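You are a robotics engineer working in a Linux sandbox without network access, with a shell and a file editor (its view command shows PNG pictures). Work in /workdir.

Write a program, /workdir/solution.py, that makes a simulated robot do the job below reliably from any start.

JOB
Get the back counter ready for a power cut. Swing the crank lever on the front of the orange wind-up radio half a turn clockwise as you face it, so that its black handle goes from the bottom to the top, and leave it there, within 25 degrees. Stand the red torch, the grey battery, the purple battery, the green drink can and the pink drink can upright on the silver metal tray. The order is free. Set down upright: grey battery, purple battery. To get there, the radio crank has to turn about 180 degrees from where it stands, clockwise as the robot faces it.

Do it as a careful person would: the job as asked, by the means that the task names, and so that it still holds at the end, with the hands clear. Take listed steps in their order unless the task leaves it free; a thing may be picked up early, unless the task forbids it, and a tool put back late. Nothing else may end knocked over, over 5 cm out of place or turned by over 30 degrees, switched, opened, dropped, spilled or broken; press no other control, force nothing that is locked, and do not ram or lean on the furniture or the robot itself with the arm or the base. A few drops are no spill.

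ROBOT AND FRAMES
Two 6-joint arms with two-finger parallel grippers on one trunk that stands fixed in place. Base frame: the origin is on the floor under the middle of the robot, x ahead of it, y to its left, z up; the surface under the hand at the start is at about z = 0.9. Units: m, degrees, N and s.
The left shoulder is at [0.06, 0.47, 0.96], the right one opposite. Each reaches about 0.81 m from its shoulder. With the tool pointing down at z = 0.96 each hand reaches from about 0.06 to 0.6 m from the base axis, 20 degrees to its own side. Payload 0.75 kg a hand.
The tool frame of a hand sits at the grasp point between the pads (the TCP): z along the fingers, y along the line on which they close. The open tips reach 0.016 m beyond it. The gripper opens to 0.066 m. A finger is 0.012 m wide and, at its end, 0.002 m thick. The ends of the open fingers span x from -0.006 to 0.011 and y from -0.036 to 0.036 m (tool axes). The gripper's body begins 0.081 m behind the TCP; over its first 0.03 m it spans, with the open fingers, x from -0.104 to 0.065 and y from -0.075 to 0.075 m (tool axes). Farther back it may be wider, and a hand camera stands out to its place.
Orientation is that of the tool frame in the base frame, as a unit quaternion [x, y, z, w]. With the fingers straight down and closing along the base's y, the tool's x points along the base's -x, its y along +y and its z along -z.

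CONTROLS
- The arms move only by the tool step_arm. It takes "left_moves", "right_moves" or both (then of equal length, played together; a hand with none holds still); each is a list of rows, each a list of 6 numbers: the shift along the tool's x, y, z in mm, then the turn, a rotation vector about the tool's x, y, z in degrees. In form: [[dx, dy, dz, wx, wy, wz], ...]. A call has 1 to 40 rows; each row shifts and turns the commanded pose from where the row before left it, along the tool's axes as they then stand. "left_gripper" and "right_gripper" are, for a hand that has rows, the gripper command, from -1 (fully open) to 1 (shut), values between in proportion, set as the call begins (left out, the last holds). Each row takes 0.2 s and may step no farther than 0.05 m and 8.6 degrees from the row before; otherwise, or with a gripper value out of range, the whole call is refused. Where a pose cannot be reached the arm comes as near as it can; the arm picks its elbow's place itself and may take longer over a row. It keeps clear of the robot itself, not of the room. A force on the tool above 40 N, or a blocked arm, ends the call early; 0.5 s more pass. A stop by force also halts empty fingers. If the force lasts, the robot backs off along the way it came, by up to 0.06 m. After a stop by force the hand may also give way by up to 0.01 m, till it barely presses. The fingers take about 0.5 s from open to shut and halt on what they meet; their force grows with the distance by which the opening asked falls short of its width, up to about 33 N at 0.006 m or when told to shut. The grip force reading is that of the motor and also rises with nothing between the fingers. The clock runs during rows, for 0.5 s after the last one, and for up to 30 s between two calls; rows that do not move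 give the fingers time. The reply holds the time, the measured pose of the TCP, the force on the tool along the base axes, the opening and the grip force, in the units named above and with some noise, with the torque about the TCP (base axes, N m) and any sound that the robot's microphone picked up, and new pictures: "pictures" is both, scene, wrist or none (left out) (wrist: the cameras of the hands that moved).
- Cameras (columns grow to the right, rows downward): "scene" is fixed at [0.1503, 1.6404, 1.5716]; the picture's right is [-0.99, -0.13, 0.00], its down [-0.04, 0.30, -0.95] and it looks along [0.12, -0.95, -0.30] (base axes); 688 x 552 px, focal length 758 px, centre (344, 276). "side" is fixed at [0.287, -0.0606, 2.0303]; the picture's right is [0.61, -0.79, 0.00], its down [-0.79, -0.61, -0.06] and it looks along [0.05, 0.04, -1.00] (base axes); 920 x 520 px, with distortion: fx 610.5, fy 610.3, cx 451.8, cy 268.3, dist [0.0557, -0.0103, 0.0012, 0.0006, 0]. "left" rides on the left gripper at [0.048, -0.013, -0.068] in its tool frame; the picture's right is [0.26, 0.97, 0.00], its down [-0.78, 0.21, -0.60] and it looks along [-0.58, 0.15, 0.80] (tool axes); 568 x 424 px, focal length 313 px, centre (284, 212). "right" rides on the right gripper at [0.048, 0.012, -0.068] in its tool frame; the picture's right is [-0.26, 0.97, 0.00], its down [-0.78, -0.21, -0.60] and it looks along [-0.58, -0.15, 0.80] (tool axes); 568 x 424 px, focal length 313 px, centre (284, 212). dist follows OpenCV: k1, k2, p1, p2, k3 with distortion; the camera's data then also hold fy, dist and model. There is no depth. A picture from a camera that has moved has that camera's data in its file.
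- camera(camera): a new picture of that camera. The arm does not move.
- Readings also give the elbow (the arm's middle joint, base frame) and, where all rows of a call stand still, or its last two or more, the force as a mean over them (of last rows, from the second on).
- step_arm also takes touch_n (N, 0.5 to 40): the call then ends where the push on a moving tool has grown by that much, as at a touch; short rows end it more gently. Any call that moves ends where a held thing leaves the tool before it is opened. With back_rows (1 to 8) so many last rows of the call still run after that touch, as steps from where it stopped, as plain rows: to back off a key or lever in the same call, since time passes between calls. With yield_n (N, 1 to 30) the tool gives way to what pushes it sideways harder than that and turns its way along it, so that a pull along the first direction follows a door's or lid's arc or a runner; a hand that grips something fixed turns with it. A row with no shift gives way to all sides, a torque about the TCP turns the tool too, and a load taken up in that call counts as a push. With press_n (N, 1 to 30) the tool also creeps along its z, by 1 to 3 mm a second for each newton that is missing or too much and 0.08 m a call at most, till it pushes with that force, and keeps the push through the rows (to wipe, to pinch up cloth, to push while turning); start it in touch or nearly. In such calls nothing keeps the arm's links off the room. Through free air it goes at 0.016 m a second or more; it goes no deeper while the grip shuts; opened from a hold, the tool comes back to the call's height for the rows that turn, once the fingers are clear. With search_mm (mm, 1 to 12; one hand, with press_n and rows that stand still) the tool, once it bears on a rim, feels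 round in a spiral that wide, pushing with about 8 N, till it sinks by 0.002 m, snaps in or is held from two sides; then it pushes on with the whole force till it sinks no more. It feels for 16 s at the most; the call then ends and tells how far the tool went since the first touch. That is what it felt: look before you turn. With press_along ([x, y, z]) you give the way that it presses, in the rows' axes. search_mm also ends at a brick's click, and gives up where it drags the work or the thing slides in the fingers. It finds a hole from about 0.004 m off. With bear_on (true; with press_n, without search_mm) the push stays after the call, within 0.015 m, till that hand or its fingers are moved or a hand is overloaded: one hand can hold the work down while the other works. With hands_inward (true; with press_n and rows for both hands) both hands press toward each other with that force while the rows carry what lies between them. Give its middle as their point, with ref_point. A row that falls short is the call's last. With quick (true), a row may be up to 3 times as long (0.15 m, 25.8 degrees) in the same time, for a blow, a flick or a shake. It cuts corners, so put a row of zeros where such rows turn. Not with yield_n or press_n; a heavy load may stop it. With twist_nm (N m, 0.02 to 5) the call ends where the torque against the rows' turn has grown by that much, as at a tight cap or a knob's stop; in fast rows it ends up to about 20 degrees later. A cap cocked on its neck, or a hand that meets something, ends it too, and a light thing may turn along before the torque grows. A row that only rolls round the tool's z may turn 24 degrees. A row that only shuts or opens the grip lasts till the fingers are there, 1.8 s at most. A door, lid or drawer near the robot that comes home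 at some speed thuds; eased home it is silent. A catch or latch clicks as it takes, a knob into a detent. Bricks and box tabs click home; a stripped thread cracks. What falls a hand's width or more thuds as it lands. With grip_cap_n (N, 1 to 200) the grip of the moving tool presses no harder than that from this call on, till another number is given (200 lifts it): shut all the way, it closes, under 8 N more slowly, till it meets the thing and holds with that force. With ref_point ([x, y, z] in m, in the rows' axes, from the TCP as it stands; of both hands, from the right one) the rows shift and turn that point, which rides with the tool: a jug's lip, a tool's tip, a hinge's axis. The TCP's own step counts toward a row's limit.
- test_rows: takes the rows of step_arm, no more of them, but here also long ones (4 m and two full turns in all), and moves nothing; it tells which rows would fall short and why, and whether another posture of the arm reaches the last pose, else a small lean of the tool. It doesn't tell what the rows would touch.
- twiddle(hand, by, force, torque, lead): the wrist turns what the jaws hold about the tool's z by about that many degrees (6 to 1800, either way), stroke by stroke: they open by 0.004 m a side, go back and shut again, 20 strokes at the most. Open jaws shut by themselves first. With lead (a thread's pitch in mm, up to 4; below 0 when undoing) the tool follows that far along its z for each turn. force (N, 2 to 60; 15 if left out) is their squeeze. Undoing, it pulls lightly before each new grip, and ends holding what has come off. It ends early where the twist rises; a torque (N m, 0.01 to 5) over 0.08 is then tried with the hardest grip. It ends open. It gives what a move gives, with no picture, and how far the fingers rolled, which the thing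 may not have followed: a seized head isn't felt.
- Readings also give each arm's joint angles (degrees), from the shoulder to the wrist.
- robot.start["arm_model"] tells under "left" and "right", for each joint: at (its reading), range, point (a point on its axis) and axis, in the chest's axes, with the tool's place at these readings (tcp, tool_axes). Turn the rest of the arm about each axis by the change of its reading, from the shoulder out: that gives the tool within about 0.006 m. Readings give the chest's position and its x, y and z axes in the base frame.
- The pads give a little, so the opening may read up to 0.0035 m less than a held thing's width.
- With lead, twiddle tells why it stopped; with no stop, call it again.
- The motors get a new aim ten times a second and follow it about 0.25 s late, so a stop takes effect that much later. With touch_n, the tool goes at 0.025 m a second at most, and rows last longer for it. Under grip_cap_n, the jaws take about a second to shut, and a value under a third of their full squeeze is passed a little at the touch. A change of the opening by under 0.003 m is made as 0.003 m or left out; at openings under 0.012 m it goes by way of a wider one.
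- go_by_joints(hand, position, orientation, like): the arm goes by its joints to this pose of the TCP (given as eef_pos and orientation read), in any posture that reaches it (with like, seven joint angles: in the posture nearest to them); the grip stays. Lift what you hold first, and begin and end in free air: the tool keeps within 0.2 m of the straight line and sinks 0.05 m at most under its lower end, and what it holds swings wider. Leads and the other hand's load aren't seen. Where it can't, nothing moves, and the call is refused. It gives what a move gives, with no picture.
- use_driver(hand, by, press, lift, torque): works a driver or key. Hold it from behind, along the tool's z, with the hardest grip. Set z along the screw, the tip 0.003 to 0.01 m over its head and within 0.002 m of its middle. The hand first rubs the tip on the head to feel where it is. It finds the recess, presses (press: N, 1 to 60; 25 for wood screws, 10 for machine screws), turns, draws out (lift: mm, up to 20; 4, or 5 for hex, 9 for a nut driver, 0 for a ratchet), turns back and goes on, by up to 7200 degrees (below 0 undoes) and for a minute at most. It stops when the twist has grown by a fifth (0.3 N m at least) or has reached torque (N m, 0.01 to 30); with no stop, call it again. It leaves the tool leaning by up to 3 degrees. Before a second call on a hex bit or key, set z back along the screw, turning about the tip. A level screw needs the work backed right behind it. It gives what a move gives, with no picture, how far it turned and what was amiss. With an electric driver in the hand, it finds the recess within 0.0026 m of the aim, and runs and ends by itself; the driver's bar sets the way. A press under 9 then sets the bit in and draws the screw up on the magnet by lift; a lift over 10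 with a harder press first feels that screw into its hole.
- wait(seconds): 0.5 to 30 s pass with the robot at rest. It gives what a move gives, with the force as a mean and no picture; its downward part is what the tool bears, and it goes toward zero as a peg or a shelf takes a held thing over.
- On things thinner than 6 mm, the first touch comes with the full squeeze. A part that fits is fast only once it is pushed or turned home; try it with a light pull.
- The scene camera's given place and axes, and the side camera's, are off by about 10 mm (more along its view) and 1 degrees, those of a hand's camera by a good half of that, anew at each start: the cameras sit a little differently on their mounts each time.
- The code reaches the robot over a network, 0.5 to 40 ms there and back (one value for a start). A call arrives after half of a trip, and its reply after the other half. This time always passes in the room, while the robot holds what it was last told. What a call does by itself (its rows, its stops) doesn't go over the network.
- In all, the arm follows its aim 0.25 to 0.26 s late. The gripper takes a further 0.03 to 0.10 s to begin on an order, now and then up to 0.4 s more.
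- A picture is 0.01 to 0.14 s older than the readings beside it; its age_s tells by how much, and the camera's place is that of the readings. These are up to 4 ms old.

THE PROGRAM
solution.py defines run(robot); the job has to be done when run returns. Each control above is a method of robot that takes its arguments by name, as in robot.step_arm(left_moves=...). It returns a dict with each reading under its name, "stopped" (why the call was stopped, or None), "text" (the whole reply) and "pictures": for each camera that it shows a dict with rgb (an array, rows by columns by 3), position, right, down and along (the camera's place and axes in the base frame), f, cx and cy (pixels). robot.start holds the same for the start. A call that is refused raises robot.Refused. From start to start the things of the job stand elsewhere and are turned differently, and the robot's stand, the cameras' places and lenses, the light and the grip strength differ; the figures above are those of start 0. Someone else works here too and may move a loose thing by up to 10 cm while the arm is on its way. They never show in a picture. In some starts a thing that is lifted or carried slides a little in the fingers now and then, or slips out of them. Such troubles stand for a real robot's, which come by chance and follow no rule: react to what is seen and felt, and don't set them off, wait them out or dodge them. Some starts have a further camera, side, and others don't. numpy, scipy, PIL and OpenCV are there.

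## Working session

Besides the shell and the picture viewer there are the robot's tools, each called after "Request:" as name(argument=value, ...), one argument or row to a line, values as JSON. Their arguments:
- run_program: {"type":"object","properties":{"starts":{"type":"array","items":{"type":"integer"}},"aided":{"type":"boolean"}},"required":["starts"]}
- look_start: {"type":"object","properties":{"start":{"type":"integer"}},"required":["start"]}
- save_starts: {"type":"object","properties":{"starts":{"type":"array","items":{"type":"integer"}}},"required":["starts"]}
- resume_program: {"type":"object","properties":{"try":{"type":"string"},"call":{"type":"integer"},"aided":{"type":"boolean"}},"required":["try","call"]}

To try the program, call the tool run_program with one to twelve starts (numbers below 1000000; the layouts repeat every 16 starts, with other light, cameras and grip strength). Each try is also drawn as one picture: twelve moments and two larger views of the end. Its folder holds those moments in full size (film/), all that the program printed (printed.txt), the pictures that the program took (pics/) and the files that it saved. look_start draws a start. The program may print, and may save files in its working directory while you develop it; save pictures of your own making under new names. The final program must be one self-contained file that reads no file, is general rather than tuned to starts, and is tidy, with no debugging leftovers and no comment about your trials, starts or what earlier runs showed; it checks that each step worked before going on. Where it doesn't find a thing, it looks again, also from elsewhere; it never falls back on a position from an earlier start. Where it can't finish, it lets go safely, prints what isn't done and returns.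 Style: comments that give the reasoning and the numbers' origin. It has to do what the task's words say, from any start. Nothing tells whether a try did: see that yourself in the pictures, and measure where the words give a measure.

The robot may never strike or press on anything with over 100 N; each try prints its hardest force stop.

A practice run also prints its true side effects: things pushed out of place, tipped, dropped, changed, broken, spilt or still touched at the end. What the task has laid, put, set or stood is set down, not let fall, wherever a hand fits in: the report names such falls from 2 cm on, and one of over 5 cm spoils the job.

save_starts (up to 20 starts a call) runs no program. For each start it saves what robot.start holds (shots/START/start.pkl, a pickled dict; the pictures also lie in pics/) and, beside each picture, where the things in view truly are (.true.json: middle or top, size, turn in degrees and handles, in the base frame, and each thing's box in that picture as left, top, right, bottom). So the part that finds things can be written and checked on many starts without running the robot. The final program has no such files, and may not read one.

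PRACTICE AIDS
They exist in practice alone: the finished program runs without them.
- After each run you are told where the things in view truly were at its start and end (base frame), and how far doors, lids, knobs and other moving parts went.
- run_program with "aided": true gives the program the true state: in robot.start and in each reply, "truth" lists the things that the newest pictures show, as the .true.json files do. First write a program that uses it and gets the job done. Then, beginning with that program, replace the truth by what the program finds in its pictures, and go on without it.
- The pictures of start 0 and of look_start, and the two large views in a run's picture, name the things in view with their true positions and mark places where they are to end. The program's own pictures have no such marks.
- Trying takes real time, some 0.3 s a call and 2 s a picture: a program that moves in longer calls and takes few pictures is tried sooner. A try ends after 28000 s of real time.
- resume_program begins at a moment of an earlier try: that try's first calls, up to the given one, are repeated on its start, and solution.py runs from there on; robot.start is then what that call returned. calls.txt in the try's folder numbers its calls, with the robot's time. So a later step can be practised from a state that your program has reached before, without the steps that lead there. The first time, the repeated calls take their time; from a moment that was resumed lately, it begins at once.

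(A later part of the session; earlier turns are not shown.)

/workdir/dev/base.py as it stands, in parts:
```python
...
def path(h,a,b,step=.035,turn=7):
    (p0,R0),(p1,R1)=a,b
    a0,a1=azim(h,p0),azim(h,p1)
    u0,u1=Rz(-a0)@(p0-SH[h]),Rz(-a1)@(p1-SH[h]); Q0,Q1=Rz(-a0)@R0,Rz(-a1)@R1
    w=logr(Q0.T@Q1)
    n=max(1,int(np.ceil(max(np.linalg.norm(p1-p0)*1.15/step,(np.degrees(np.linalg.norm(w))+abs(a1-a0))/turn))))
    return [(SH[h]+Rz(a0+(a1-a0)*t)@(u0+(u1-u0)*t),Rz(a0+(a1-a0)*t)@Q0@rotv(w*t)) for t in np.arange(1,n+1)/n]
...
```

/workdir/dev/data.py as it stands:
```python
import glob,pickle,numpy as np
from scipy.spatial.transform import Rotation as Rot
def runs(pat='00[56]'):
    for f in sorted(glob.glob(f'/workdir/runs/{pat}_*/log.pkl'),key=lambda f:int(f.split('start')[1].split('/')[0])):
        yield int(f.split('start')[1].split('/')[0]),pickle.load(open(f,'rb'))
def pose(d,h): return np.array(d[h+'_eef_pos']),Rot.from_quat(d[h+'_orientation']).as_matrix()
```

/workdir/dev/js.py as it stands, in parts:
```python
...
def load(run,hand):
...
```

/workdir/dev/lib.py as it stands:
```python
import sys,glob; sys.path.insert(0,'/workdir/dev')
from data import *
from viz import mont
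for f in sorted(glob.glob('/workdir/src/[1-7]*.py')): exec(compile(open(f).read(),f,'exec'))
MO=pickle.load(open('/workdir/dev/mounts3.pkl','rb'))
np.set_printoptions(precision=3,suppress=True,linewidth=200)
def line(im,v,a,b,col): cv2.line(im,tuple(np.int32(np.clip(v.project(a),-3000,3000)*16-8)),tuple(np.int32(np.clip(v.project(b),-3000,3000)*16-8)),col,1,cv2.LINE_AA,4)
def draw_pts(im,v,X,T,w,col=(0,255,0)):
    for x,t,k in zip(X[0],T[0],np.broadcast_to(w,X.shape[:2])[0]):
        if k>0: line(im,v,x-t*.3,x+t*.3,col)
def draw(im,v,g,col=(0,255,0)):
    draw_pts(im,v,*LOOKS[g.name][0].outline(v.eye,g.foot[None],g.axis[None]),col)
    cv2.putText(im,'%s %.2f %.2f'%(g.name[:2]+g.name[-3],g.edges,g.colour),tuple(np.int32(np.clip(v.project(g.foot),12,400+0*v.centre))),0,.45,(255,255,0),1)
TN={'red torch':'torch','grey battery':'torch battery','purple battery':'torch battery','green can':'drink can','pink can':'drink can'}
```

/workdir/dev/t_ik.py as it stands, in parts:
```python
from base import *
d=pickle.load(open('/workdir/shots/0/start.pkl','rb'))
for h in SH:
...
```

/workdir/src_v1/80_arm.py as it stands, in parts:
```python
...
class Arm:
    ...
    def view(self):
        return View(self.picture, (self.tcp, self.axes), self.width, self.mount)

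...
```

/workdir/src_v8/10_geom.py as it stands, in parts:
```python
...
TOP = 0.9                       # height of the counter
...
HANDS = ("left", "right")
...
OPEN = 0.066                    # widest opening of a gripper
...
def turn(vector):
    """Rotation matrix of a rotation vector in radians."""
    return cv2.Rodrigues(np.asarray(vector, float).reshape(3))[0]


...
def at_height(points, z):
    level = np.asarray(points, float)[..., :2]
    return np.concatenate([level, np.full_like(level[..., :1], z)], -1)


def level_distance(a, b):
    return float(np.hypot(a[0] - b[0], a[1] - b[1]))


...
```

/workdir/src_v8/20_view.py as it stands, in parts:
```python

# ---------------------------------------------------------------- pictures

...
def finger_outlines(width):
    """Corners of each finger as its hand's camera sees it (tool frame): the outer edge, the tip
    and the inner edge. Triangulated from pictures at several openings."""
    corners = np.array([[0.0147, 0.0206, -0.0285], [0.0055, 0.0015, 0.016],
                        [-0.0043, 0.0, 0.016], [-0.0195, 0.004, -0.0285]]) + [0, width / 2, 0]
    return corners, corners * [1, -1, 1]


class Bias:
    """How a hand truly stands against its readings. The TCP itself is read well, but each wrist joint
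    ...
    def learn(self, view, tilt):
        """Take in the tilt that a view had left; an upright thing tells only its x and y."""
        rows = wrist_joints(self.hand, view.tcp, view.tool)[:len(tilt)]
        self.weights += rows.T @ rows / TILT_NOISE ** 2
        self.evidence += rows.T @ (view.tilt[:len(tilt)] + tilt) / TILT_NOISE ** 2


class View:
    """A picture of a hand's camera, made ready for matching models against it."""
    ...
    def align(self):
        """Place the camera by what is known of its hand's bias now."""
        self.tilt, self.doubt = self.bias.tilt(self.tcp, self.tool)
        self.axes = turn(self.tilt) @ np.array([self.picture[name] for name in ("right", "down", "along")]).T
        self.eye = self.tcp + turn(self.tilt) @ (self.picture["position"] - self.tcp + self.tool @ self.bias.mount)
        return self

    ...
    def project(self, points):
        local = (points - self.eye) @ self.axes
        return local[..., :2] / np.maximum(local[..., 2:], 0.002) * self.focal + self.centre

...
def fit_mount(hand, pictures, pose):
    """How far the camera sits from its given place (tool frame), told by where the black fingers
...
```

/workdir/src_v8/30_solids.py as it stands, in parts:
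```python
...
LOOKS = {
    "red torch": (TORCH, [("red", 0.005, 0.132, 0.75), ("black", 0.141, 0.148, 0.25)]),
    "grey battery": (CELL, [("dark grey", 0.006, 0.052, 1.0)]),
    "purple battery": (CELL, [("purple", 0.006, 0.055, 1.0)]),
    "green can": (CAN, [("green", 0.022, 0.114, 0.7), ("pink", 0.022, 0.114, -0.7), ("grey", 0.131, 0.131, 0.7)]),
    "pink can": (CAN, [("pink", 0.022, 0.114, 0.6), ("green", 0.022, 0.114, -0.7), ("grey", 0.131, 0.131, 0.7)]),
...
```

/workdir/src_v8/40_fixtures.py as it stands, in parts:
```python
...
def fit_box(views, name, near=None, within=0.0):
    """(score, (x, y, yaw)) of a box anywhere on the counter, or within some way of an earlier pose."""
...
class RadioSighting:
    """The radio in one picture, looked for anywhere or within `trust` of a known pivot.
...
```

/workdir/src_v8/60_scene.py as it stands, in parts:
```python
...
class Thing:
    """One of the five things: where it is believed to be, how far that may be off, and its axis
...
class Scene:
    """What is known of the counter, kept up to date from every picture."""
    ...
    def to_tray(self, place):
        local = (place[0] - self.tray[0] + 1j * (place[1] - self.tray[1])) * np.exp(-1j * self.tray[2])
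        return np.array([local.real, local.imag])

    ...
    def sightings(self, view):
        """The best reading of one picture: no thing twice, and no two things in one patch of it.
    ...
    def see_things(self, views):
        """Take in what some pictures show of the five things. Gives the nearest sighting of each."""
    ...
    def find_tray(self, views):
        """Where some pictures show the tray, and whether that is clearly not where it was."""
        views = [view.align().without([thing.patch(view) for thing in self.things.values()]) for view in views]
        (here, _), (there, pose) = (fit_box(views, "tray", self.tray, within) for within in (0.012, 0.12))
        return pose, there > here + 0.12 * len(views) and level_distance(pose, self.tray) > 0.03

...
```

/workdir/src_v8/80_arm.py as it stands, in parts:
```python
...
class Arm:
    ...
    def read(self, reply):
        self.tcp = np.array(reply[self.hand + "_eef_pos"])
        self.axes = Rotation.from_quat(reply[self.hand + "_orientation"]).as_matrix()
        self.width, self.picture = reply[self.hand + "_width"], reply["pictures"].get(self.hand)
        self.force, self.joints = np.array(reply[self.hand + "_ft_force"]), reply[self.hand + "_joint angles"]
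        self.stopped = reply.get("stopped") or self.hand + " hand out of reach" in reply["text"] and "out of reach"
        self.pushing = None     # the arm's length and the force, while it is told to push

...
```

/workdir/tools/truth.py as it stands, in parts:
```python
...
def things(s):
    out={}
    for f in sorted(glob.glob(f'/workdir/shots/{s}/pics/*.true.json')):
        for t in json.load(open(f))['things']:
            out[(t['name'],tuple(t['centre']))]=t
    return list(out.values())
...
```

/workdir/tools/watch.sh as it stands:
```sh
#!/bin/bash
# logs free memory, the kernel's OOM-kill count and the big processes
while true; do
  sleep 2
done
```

```bash
cd /workdir && pkill -f tools/watch.sh; cat > dev/pics.py <<'E'
from lib import *
import json,os
_S=pickle.load(open('/workdir/shots/0/start.pkl','rb'))
def _mount(h):
    p=_S['pictures'][h]; R=Rotation.from_quat(_S[h+'_orientation']).as_matrix()
    return R.T@np.array([p[k] for k in('right','down','along')]).T, R.T@(np.array(p['position'])-_S[h+'_eef_pos'])
MT={h:_mount(h) for h in HANDS}
def names(run): return [os.path.basename(f)[:-4] for f in sorted(glob.glob('/workdir/runs/%s/pics/*t.png'%run)) if not os.path.basename(f).startswith('000')]
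def pic(run,n):
    f='/workdir/runs/%s/pics/%s'%(run,n); h=n.split('_')[1]
    p=json.load(open(f+'.json')); p={k:np.array(v) if isinstance(v,list) else v for k,v in p.items()}
    p['rgb']=np.ascontiguousarray(cv2.imread(f+'.png')[...,::-1])
    R=Rotation.from_matrix(np.array([p[k] for k in('right','down','along')]).T@MT[h][0].T).as_matrix()
    return h,p,(p['position']-R@MT[h][1],R)
def width_of(p,pose,b):
    dark=p['rgb'].max(2)<60; best=None
    v=View(p,pose,OPEN,b)
    for w in (.066,.058,.054,.052,.033,.024):
        m=np.zeros(dark.shape,np.uint8)
        for corners in finger_outlines(w):
            a,bb,c,d=v.project(v.tcp+corners@(turn(v.tilt)@v.tool).T); cv2.fillPoly(m,[np.int32([a,bb,c,d])],1)
        s=dark[m>0].mean()
        if best is None or s>best[0]+.003: best=s,w
    return best[1]
def replay(run):
    """yields (name, view, width, scene) after the survey; the scene is tracked roughly"""
    N=names(run); B={h:Bias(h) for h in HANDS}; views=[]; scene=Scene()
    for h in HANDS:
        sh=[pic(run,'000_'+h)]+[pic(run,n) for n in N if n.endswith(h)][:3]
        q,m=fit_mount(h,[s[1] for s in sh],sh[-1][2])
        if q>.3: B[h].mount=m
        views+=[View(s[1],s[2],OPEN,B[h]) for s in sh]
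    radios=[RadioSighting(v) for v in views]; radio=max(radios,key=lambda s:s.score)
    scene.pivot,scene.pivot_error=radio.place,radio.error
    for s in radios:
        if s.score>.5 and level_distance(s.place,radio.place)<.06: s.view.bias.learn(s.view,s.tilt)
    scene.see_things([v.align() for v in views])
    scene.tray=fit_box([v.align() for v in views],'tray')[1]
    two=[View(*pic(run,n)[1:],OPEN,B[n.split('_')[1]]) for n in N[6:8]]
    scene.see_things(two); scene.tray=scene.find_tray(two)[0]
    for n in N[6:]:
        h,p,pose=pic(run,n); w=width_of(p,pose,B[h])
        yield n,View(p,pose,w,B[h]),w,scene
E
cat > dev/ph.py <<'E'
# all candidates for the two batteries in high views, as if they were lost
from pics import *
out=[]
for run in sys.argv[2:]:
    t0=time.time() if 'time' in dir() else 0
    for n,v,w,scene in replay(run):
        if v.tcp[2]<1.08: continue
        s2=copy(scene); s2.things={}
        for name in LOOKS:
            ray=v.axes[:,2]*.6-v.axes[:,1]*.15; c=at_height(v.eye+ray*min((TOP-v.eye[2])/ray[2],.6),TOP)
            s2.things[name]=Thing(name,c,.03); s2.things[name].lost=True
        for g in s2.sightings(v):
            if g.score>.68:
                x,y,a,b=cv2.boundingRect(np.int32(g.hull)); r=int(max(a,b)*.8); im=v.rgb.copy(); cv2.polylines(im,[np.int32(g.hull)],True,(0,255,0),1)
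                crop=cv2.resize(cv2.getRectSubPix(im,(2*r,2*r),(x+a/2,y+b/2)),(110,110),interpolation=cv2.INTER_AREA)
                out.append(dict(run=run,n=n,name=g.name,score=g.score,edges=g.edges,colour=g.colour,seen=g.seen,place=g.place,axis=g.axis,foot=g.foot,rise=g.rise,rng=g.range,loc=scene.to_tray(g.place),tray=scene.tray,pivot=scene.pivot,crop=crop,bias=copy(v.bias).__dict__,w=w,err=g.error))
    pickle.dump(out,open(sys.argv[1],'wb')); print(run,len(out),flush=True)
E
export OMP_NUM_THREADS=1 OPENBLAS_NUM_THREADS=1; cd dev
(time python ph.py ph_a.pkl 032_start129 032_start124 032_start125 032_start126 032_start127 032_start130 032_start133 032_start135 032_start138 032_start139 032_start141 032_start143) > /tmp/a.txt 2>&1 &
(time python ph.py ph_b.pkl $(cd ../runs; ls -d 031_*)) > /tmp/b.txt 2>&1 &
sleep 200; cat /tmp/a.txt /tmp/b.txt
```

```text
032_start129 127
031_start112 35
031_start113 81
```

```bash
cd /workdir && python - <<'E'
import cv2,numpy as np,glob
R=sorted(glob.glob('runs/032_*'))
ims=[]
for r in R:
    im=cv2.imread(r+'/film.png')[600:,:]
    a=im[:,70:570]; b=im[:,692:1228]
    x=np.hstack([a,b]); cv2.putText(x,r[-3:],(5,30),0,1,(0,255,255),2); ims.append(x)
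for k in range(2):
    s=ims[6*k:6*k+6]
    cv2.imwrite('view/e%d.png'%k,np.vstack([np.hstack(s[i:i+2]) for i in range(0,6,2)]))
E
for r in runs/032_*; do echo $r; cat $r/printed.txt; done
```

```text
runs/032_start124
Done: the crank is at the top and the things are on the tray.
runs/032_start125
Done: the crank is at the top and the things are on the tray.
runs/032_start126
Setback (purple battery): the purple battery isn't in the fingers
Done: the crank is at the top and the things are on the tray.
runs/032_start127
Done: the crank is at the top and the things are on the tray.
runs/032_start129
Setback (grey battery): the grey battery doesn't show where it was
Setback (grey battery): the grey battery doesn't show where it was
Setback (grey battery): the grey battery doesn't show where it was
Setback (grey battery): the grey battery doesn't show where it was
Setback (grey battery): the grey battery doesn't show where it was
Setback (grey battery): the grey battery doesn't show where it was
Not done: grey battery
runs/032_start130
Done: the crank is at the top and the things are on the tray.
runs/032_start133
The red torch has slid 6 mm in the fingers.
The purple battery has slid 21 mm in the fingers.
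The pink can has slid 39 mm in the fingers.
Done: the crank is at the top and the things are on the tray.
runs/032_start135
Done: the crank is at the top and the things are on the tray.
runs/032_start138
Done: the crank is at the top and the things are on the tray.
runs/032_start139
The green can has slid 4 mm in the fingers.
Done: the crank is at the top and the things are on the tray.
runs/032_start141
Setback (red torch): the red torch doesn't show where it was
The grey battery has slid 4 mm in the fingers.
Done: the crank is at the top and the things are on the tray.
runs/032_start143
Done: the crank is at the top and the things are on the tray.
```

View /workdir/view/e0.png

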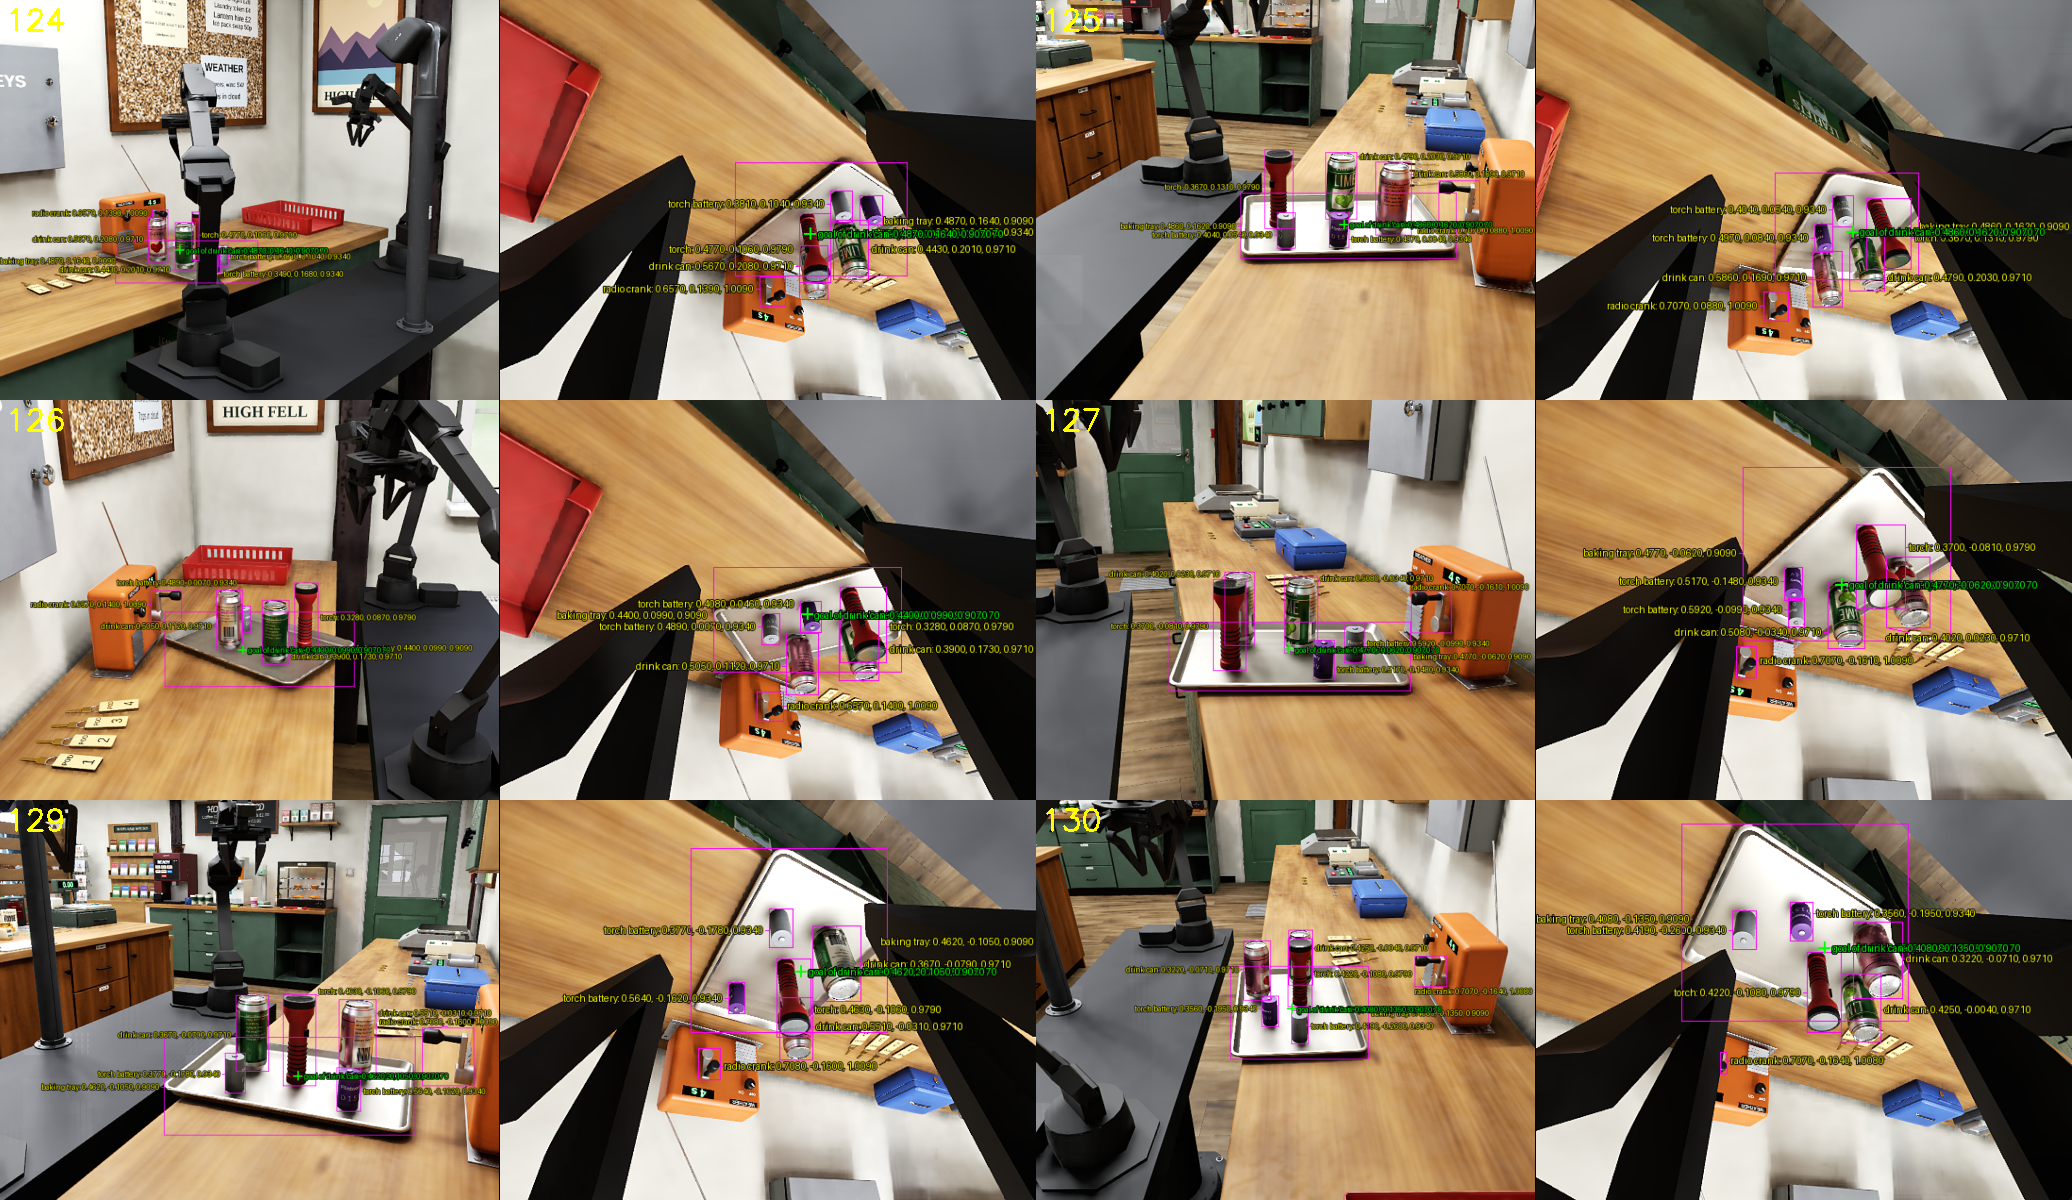

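View /workdir/view/e1.png

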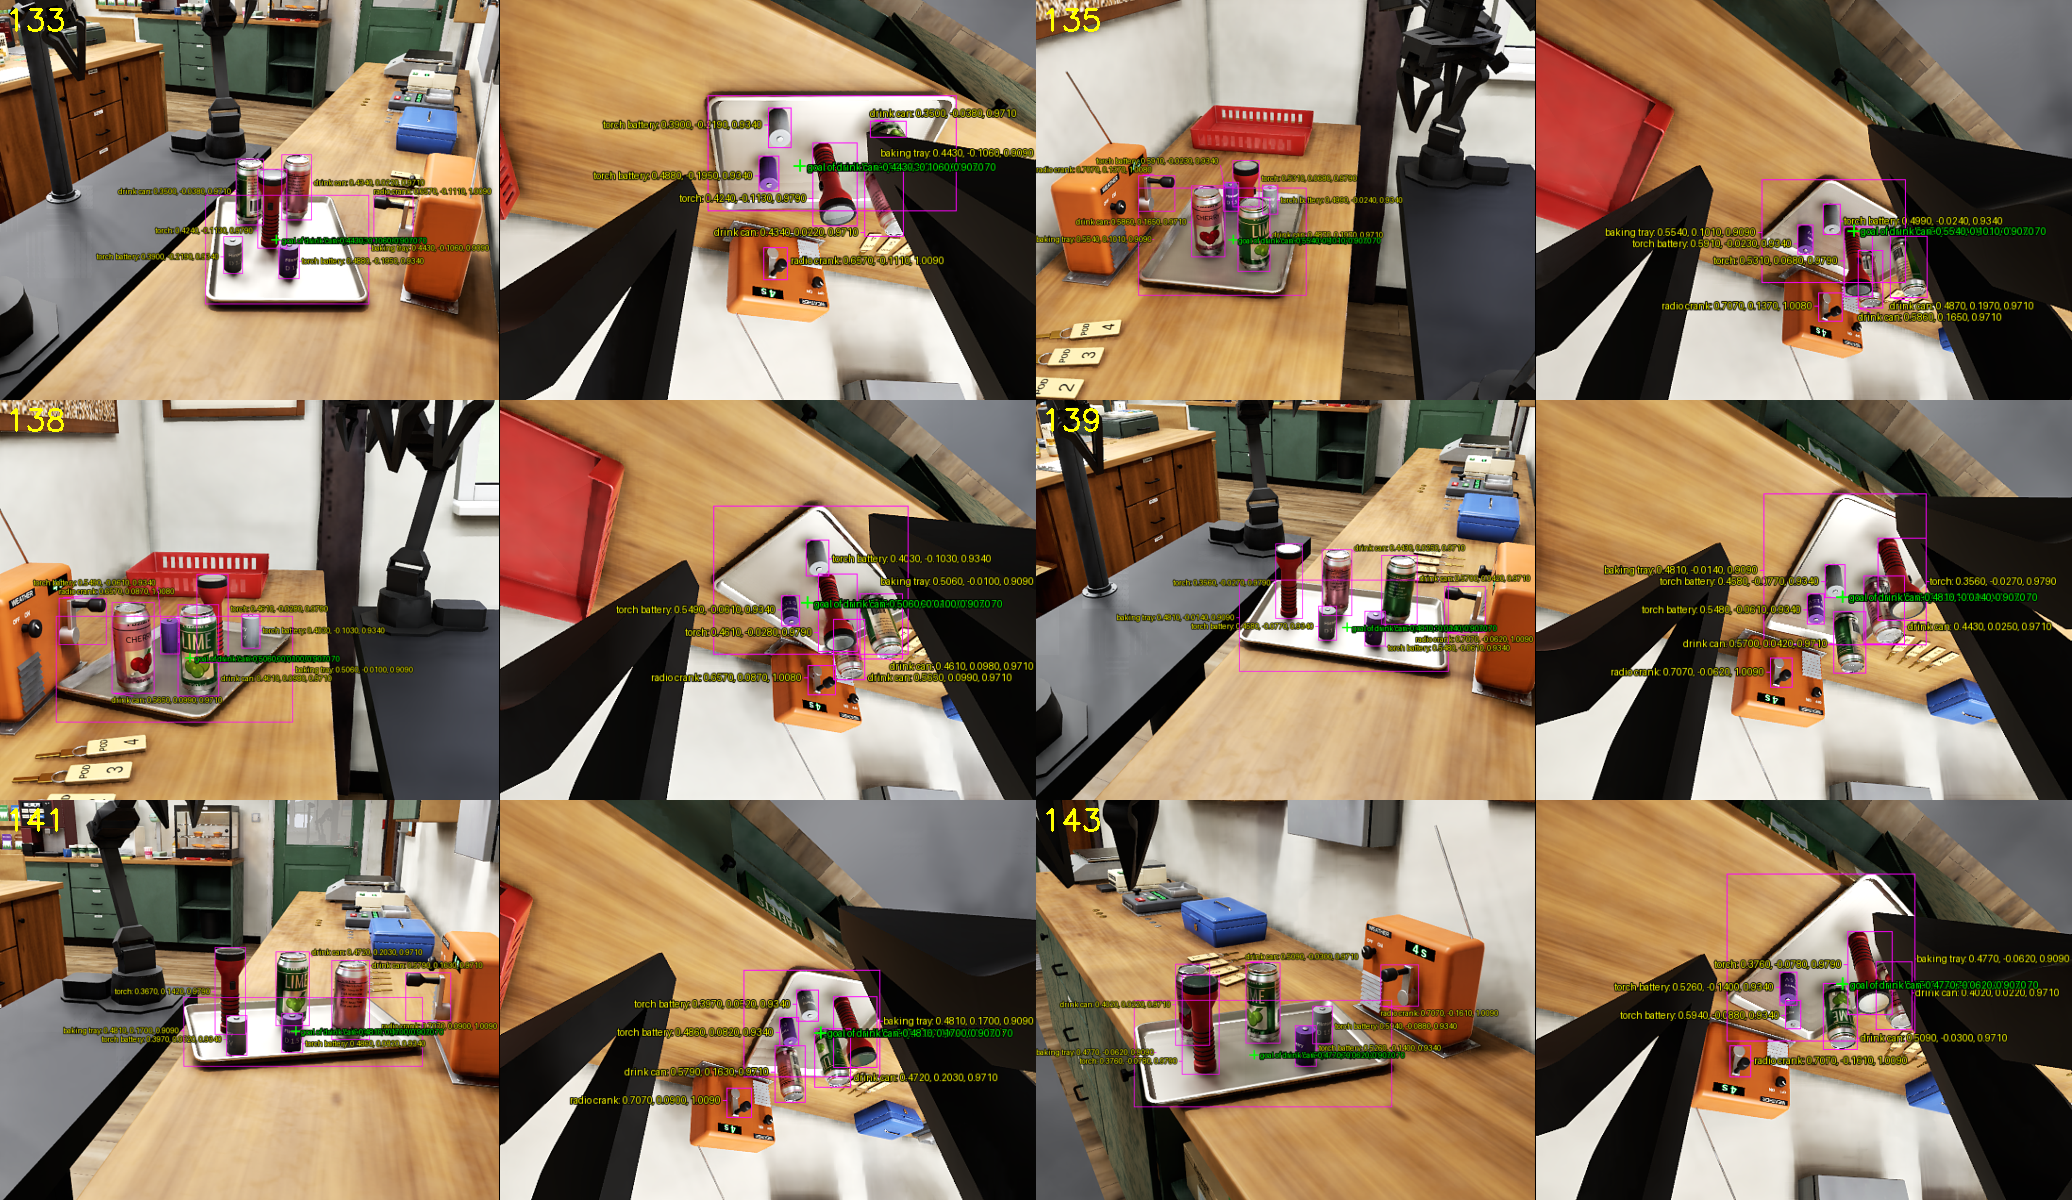

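```bash
cd /workdir/dev && cat > phv.py <<'E'
import pickle,sys,numpy as np,cv2,glob
A=[e for f in glob.glob('ph_?.pkl') for e in pickle.load(open(f,'rb'))]
S=sorted([e for e in A if eval(sys.argv[1])],key=lambda e:-e['score'])
print(len(A),len(S)); ims=[]
for e in S[:170]:
    c=np.vstack([e['crop'],np.zeros((36,110,3),np.uint8)]).copy()
    for k,t in enumerate(['%s %s %s'%(e['run'][-3:],e['n'][:5],e['name'][:3]),'%.2f %.2f %.2f%s'%(e['score'],e['edges'],e['colour'],'L' if e['axis'][2]<.7 else ''),'%d %d r%d'%(*(1000*e['loc']),1000*e['rise'])]): cv2.putText(c,t,(0,120+11*k),0,.36,(255,255,255),1)
    ims.append(c)
n=17; ims+=[0*ims[0]]*(-len(ims)%n)
cv2.imwrite('../view/a.png',np.vstack([np.hstack(ims[i:i+n]) for i in range(0,len(ims),n)])[...,::-1])
E
python phv.py "e['name']=='grey battery'"; cd ..; for r in 126 141; do ls runs/032_start$r/pics | grep png | tr '\n' ' '|sed 's/.png//g'; echo; done
```

```text
287 60
000_left 000_right 000_scene 000_side 001_left 002_left 004_left 005_right 007_right 008_right 013_left 017_right 021_left 026_left 029_left 052_left 054_left 072_left 075_left 091_left 094_left 109_left 111_left 115_left 118_left 122_left 125_left 127_left 130_left 131_right 143_left 145_left 149_left 152_left 155_left 158_left 160_left 162_left 163_right 176_left 180_right 183_right 185_right 189_right 191_right 193_right 196_right 197_left 206_right 208_right 212_right 214_right 216_right 218_right 225_right 227_right 231_right 233_right 236_right 238_right 240_right 242_right 244_left 255_right 257_right 261_right 263_right 266_right 269_right 272_right 275_right 276_left 288_right 292_left 295_right 299_left 
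000_left 000_right 000_scene 000_side 001_left 002_left 004_left 005_right 007_right 008_right 013_left 017_right 022_left 026_left 029_left 055_left 057_left 072_left 075_left 095_left 097_left 111_left 115_right 119_right 121_right 123_right 127_right 129_right 133_right 136_right 138_right 141_right 142_left 155_right 157_right 161_right 164_right 167_right 170_right 173_right 175_right 176_left 189_right 192_left 196_left 198_left 201_left 203_left 206_left 208_left 209_right 221_left 224_right 227_right 230_right 233_right 236_right 238_right 240_right 241_left 253_right 257_left 260_left 263_left 266_left 268_left 273_left 275_left 276_right 287_left 290_left 293_right 296_left 
```

View /workdir/view/a.png

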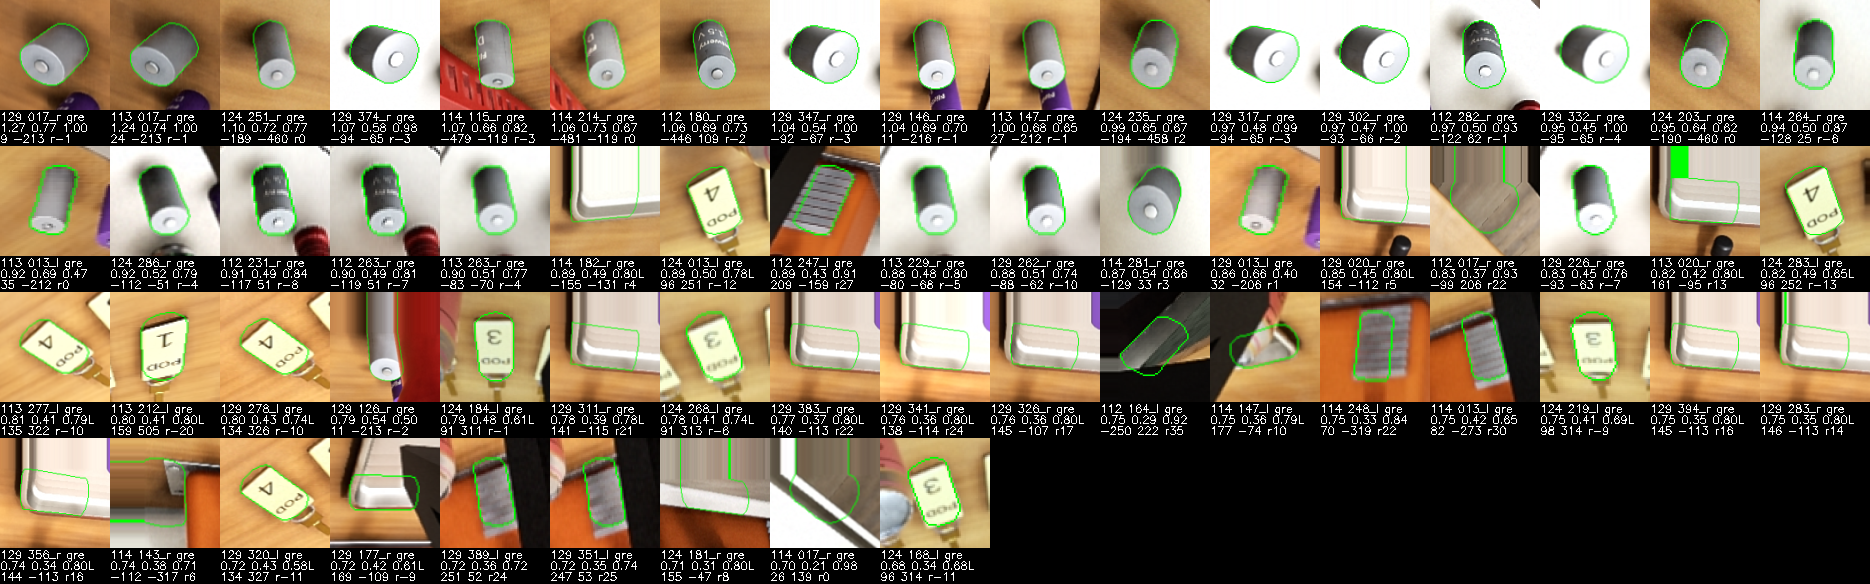

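View /workdir/runs/032_start141/film.png

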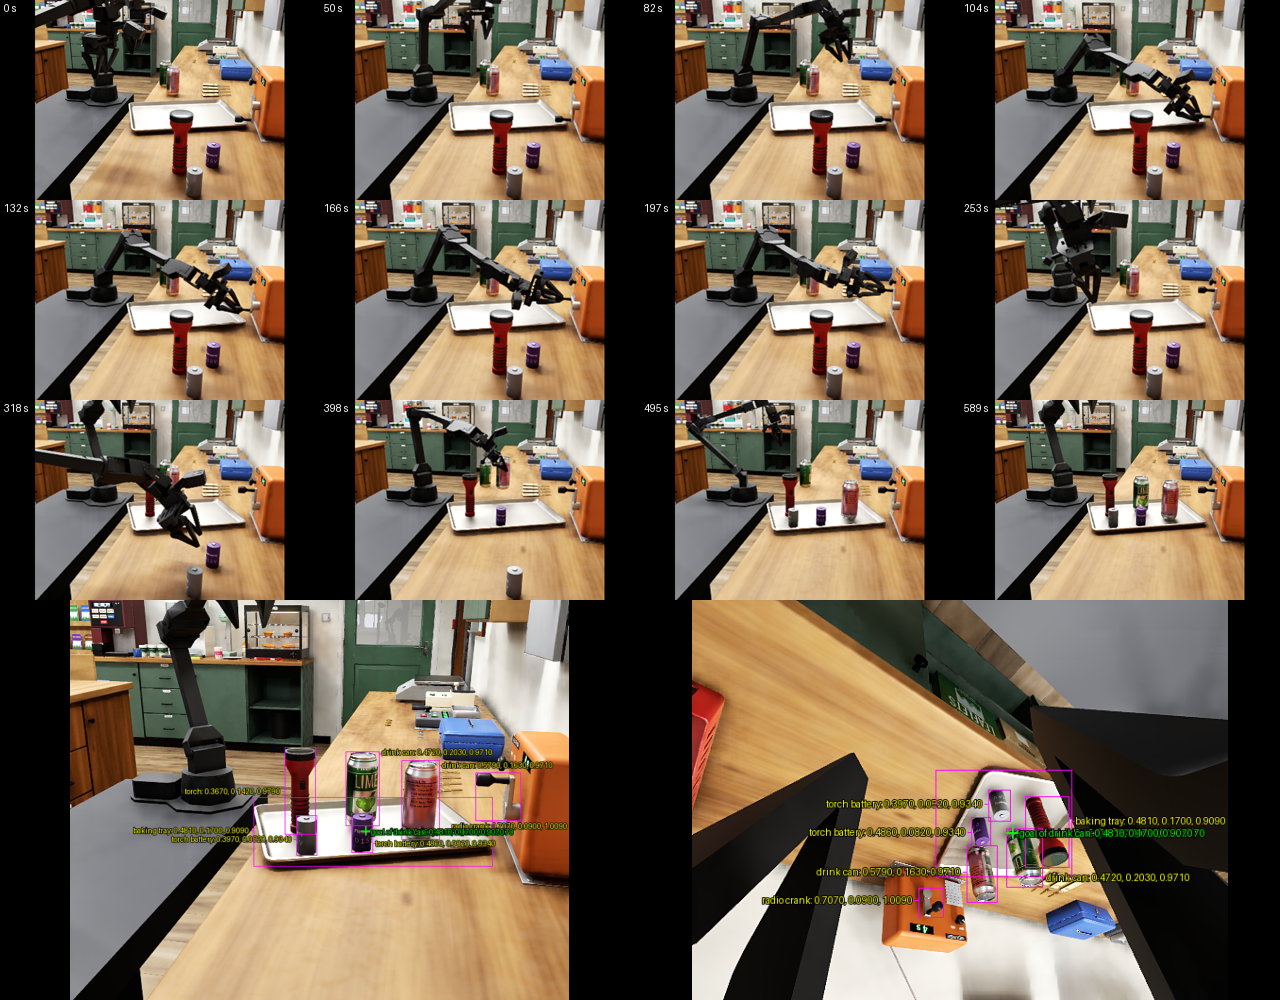

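```bash
cd /workdir && ls -la runs/*/log.pkl | awk '{print $5,$9}' | tr '\n' ' '; echo; grep -l "see grey battery.*LIES" runs/*/trace.txt; grep -h "see grey battery.*LIES" runs/*/trace.txt | cut -c1-110 | head -60; ls runs/032_start141/film; python - <<'E'
import cv2,numpy as np,glob
F=sorted(glob.glob('runs/032_start141/film/*'))
a=cv2.imread(F[0]); print(a.shape)
ims=[]
for f in F[:12]:
    b=cv2.imread(f)
    if b.shape!=a.shape: continue
    h,w=a.shape[:2]; s=np.s_[int(.42*h):int(.72*h),int(.33*w):int(.92*w)]
    d=cv2.absdiff(a,b)[s]; d=cv2.resize(d,(620,250)); cv2.putText(d,f.split('/')[-1],(5,20),0,.6,(0,255,0),2); ims.append(d)
ims+=[0*ims[0]]*(-len(ims)%3)
cv2.imwrite('view/b.png',np.vstack([np.hstack(ims[i:i+3]) for i in range(0,len(ims),3)]))
names="212_right 214_right 216_right 218_right 225_right 227_right 231_right 233_right".split()
ims=[]
for n in names:
    im=cv2.imread(f'runs/032_start126/pics/{n}.png'); im=cv2.resize(im,(480,358)); cv2.putText(im,n,(5,20),0,0.7,(0,255,0),2); ims.append(im)
for n in "115_right 119_right 121_right 127_right".split():
    im=cv2.imread(f'runs/032_start141/pics/{n}.png'); im=cv2.resize(im,(480,358)); cv2.putText(im,'141 '+n,(5,20),0,0.7,(0,255,0),2); ims.append(im)
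cv2.imwrite('view/a.png',np.vstack([np.hstack(ims[i:i+4]) for i in range(0,12,4)]))
E
```

```text
29657689 runs/003_start0/log.pkl 21141931 runs/004_start4/log.pkl 18601374 runs/005_start1/log.pkl 20055072 runs/005_start2/log.pkl 21513494 runs/005_start3/log.pkl 20058281 runs/005_start5/log.pkl 17869965 runs/006_start10/log.pkl 19324866 runs/006_start11/log.pkl 19319235 runs/006_start12/log.pkl 20054634 runs/006_start13/log.pkl 20054568 runs/006_start14/log.pkl 17873415 runs/006_start15/log.pkl 18594149 runs/006_start16/log.pkl 20781435 runs/006_start20/log.pkl 20787288 runs/006_start6/log.pkl 21508021 runs/006_start7/log.pkl 17875580 runs/006_start8/log.pkl 17876077 runs/006_start9/log.pkl 12759145 runs/007_start1/log.pkl 12758216 runs/007_start2/log.pkl 12761097 runs/007_start3/log.pkl 33399314 runs/008_start4/log.pkl 13027268 runs/009_start4/log.pkl 21940199 runs/010_start4/log.pkl 16112866 runs/011_start11/log.pkl 16180111 runs/011_start13/log.pkl 16280673 runs/011_start2/log.pkl 19661393 runs/011_start4/log.pkl 12051627 runs/012_start13/log.pkl 12451355 runs/013_start13/log.pkl 8732103 runs/014_start13/log.pkl 16355500 runs/015_start11/log.pkl 14506855 runs/015_start13/log.pkl 13766718 runs/015_start2/log.pkl 14581823 runs/016_start11/log.pkl 14512173 runs/016_start13/log.pkl 14531687 runs/017_start11/log.pkl 14514566 runs/018_start23/log.pkl 14536688 runs/018_start24/log.pkl 14516239 runs/018_start25/log.pkl 14534802 runs/018_start27/log.pkl 34013932 runs/019_start32/log.pkl 30943709 runs/019_start33/log.pkl 30991050 runs/019_start34/log.pkl 33185569 runs/019_start35/log.pkl 31006311 runs/019_start36/log.pkl 30981596 runs/019_start38/log.pkl 21560337 runs/020_start37/log.pkl 21561837 runs/020_start38/log.pkl 38182003 runs/021_start37/log.pkl 38200827 runs/021_start39/log.pkl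 38199432 runs/022_start42/log.pkl 6215815 runs/023_start44/log.pkl 35687442 runs/023_start45/log.pkl 22451545 runs/023_start46/log.pkl 34393000 runs/024_start48/log.pkl 
00_0s.png
01_50s.png
02_82s.png
03_104s.png
04_132s.png
05_166s.png
06_197s.png
07_253s.png
08_318s.png
09_398s.png
10_495s.png
11_589s.png
(400, 640, 3)
```

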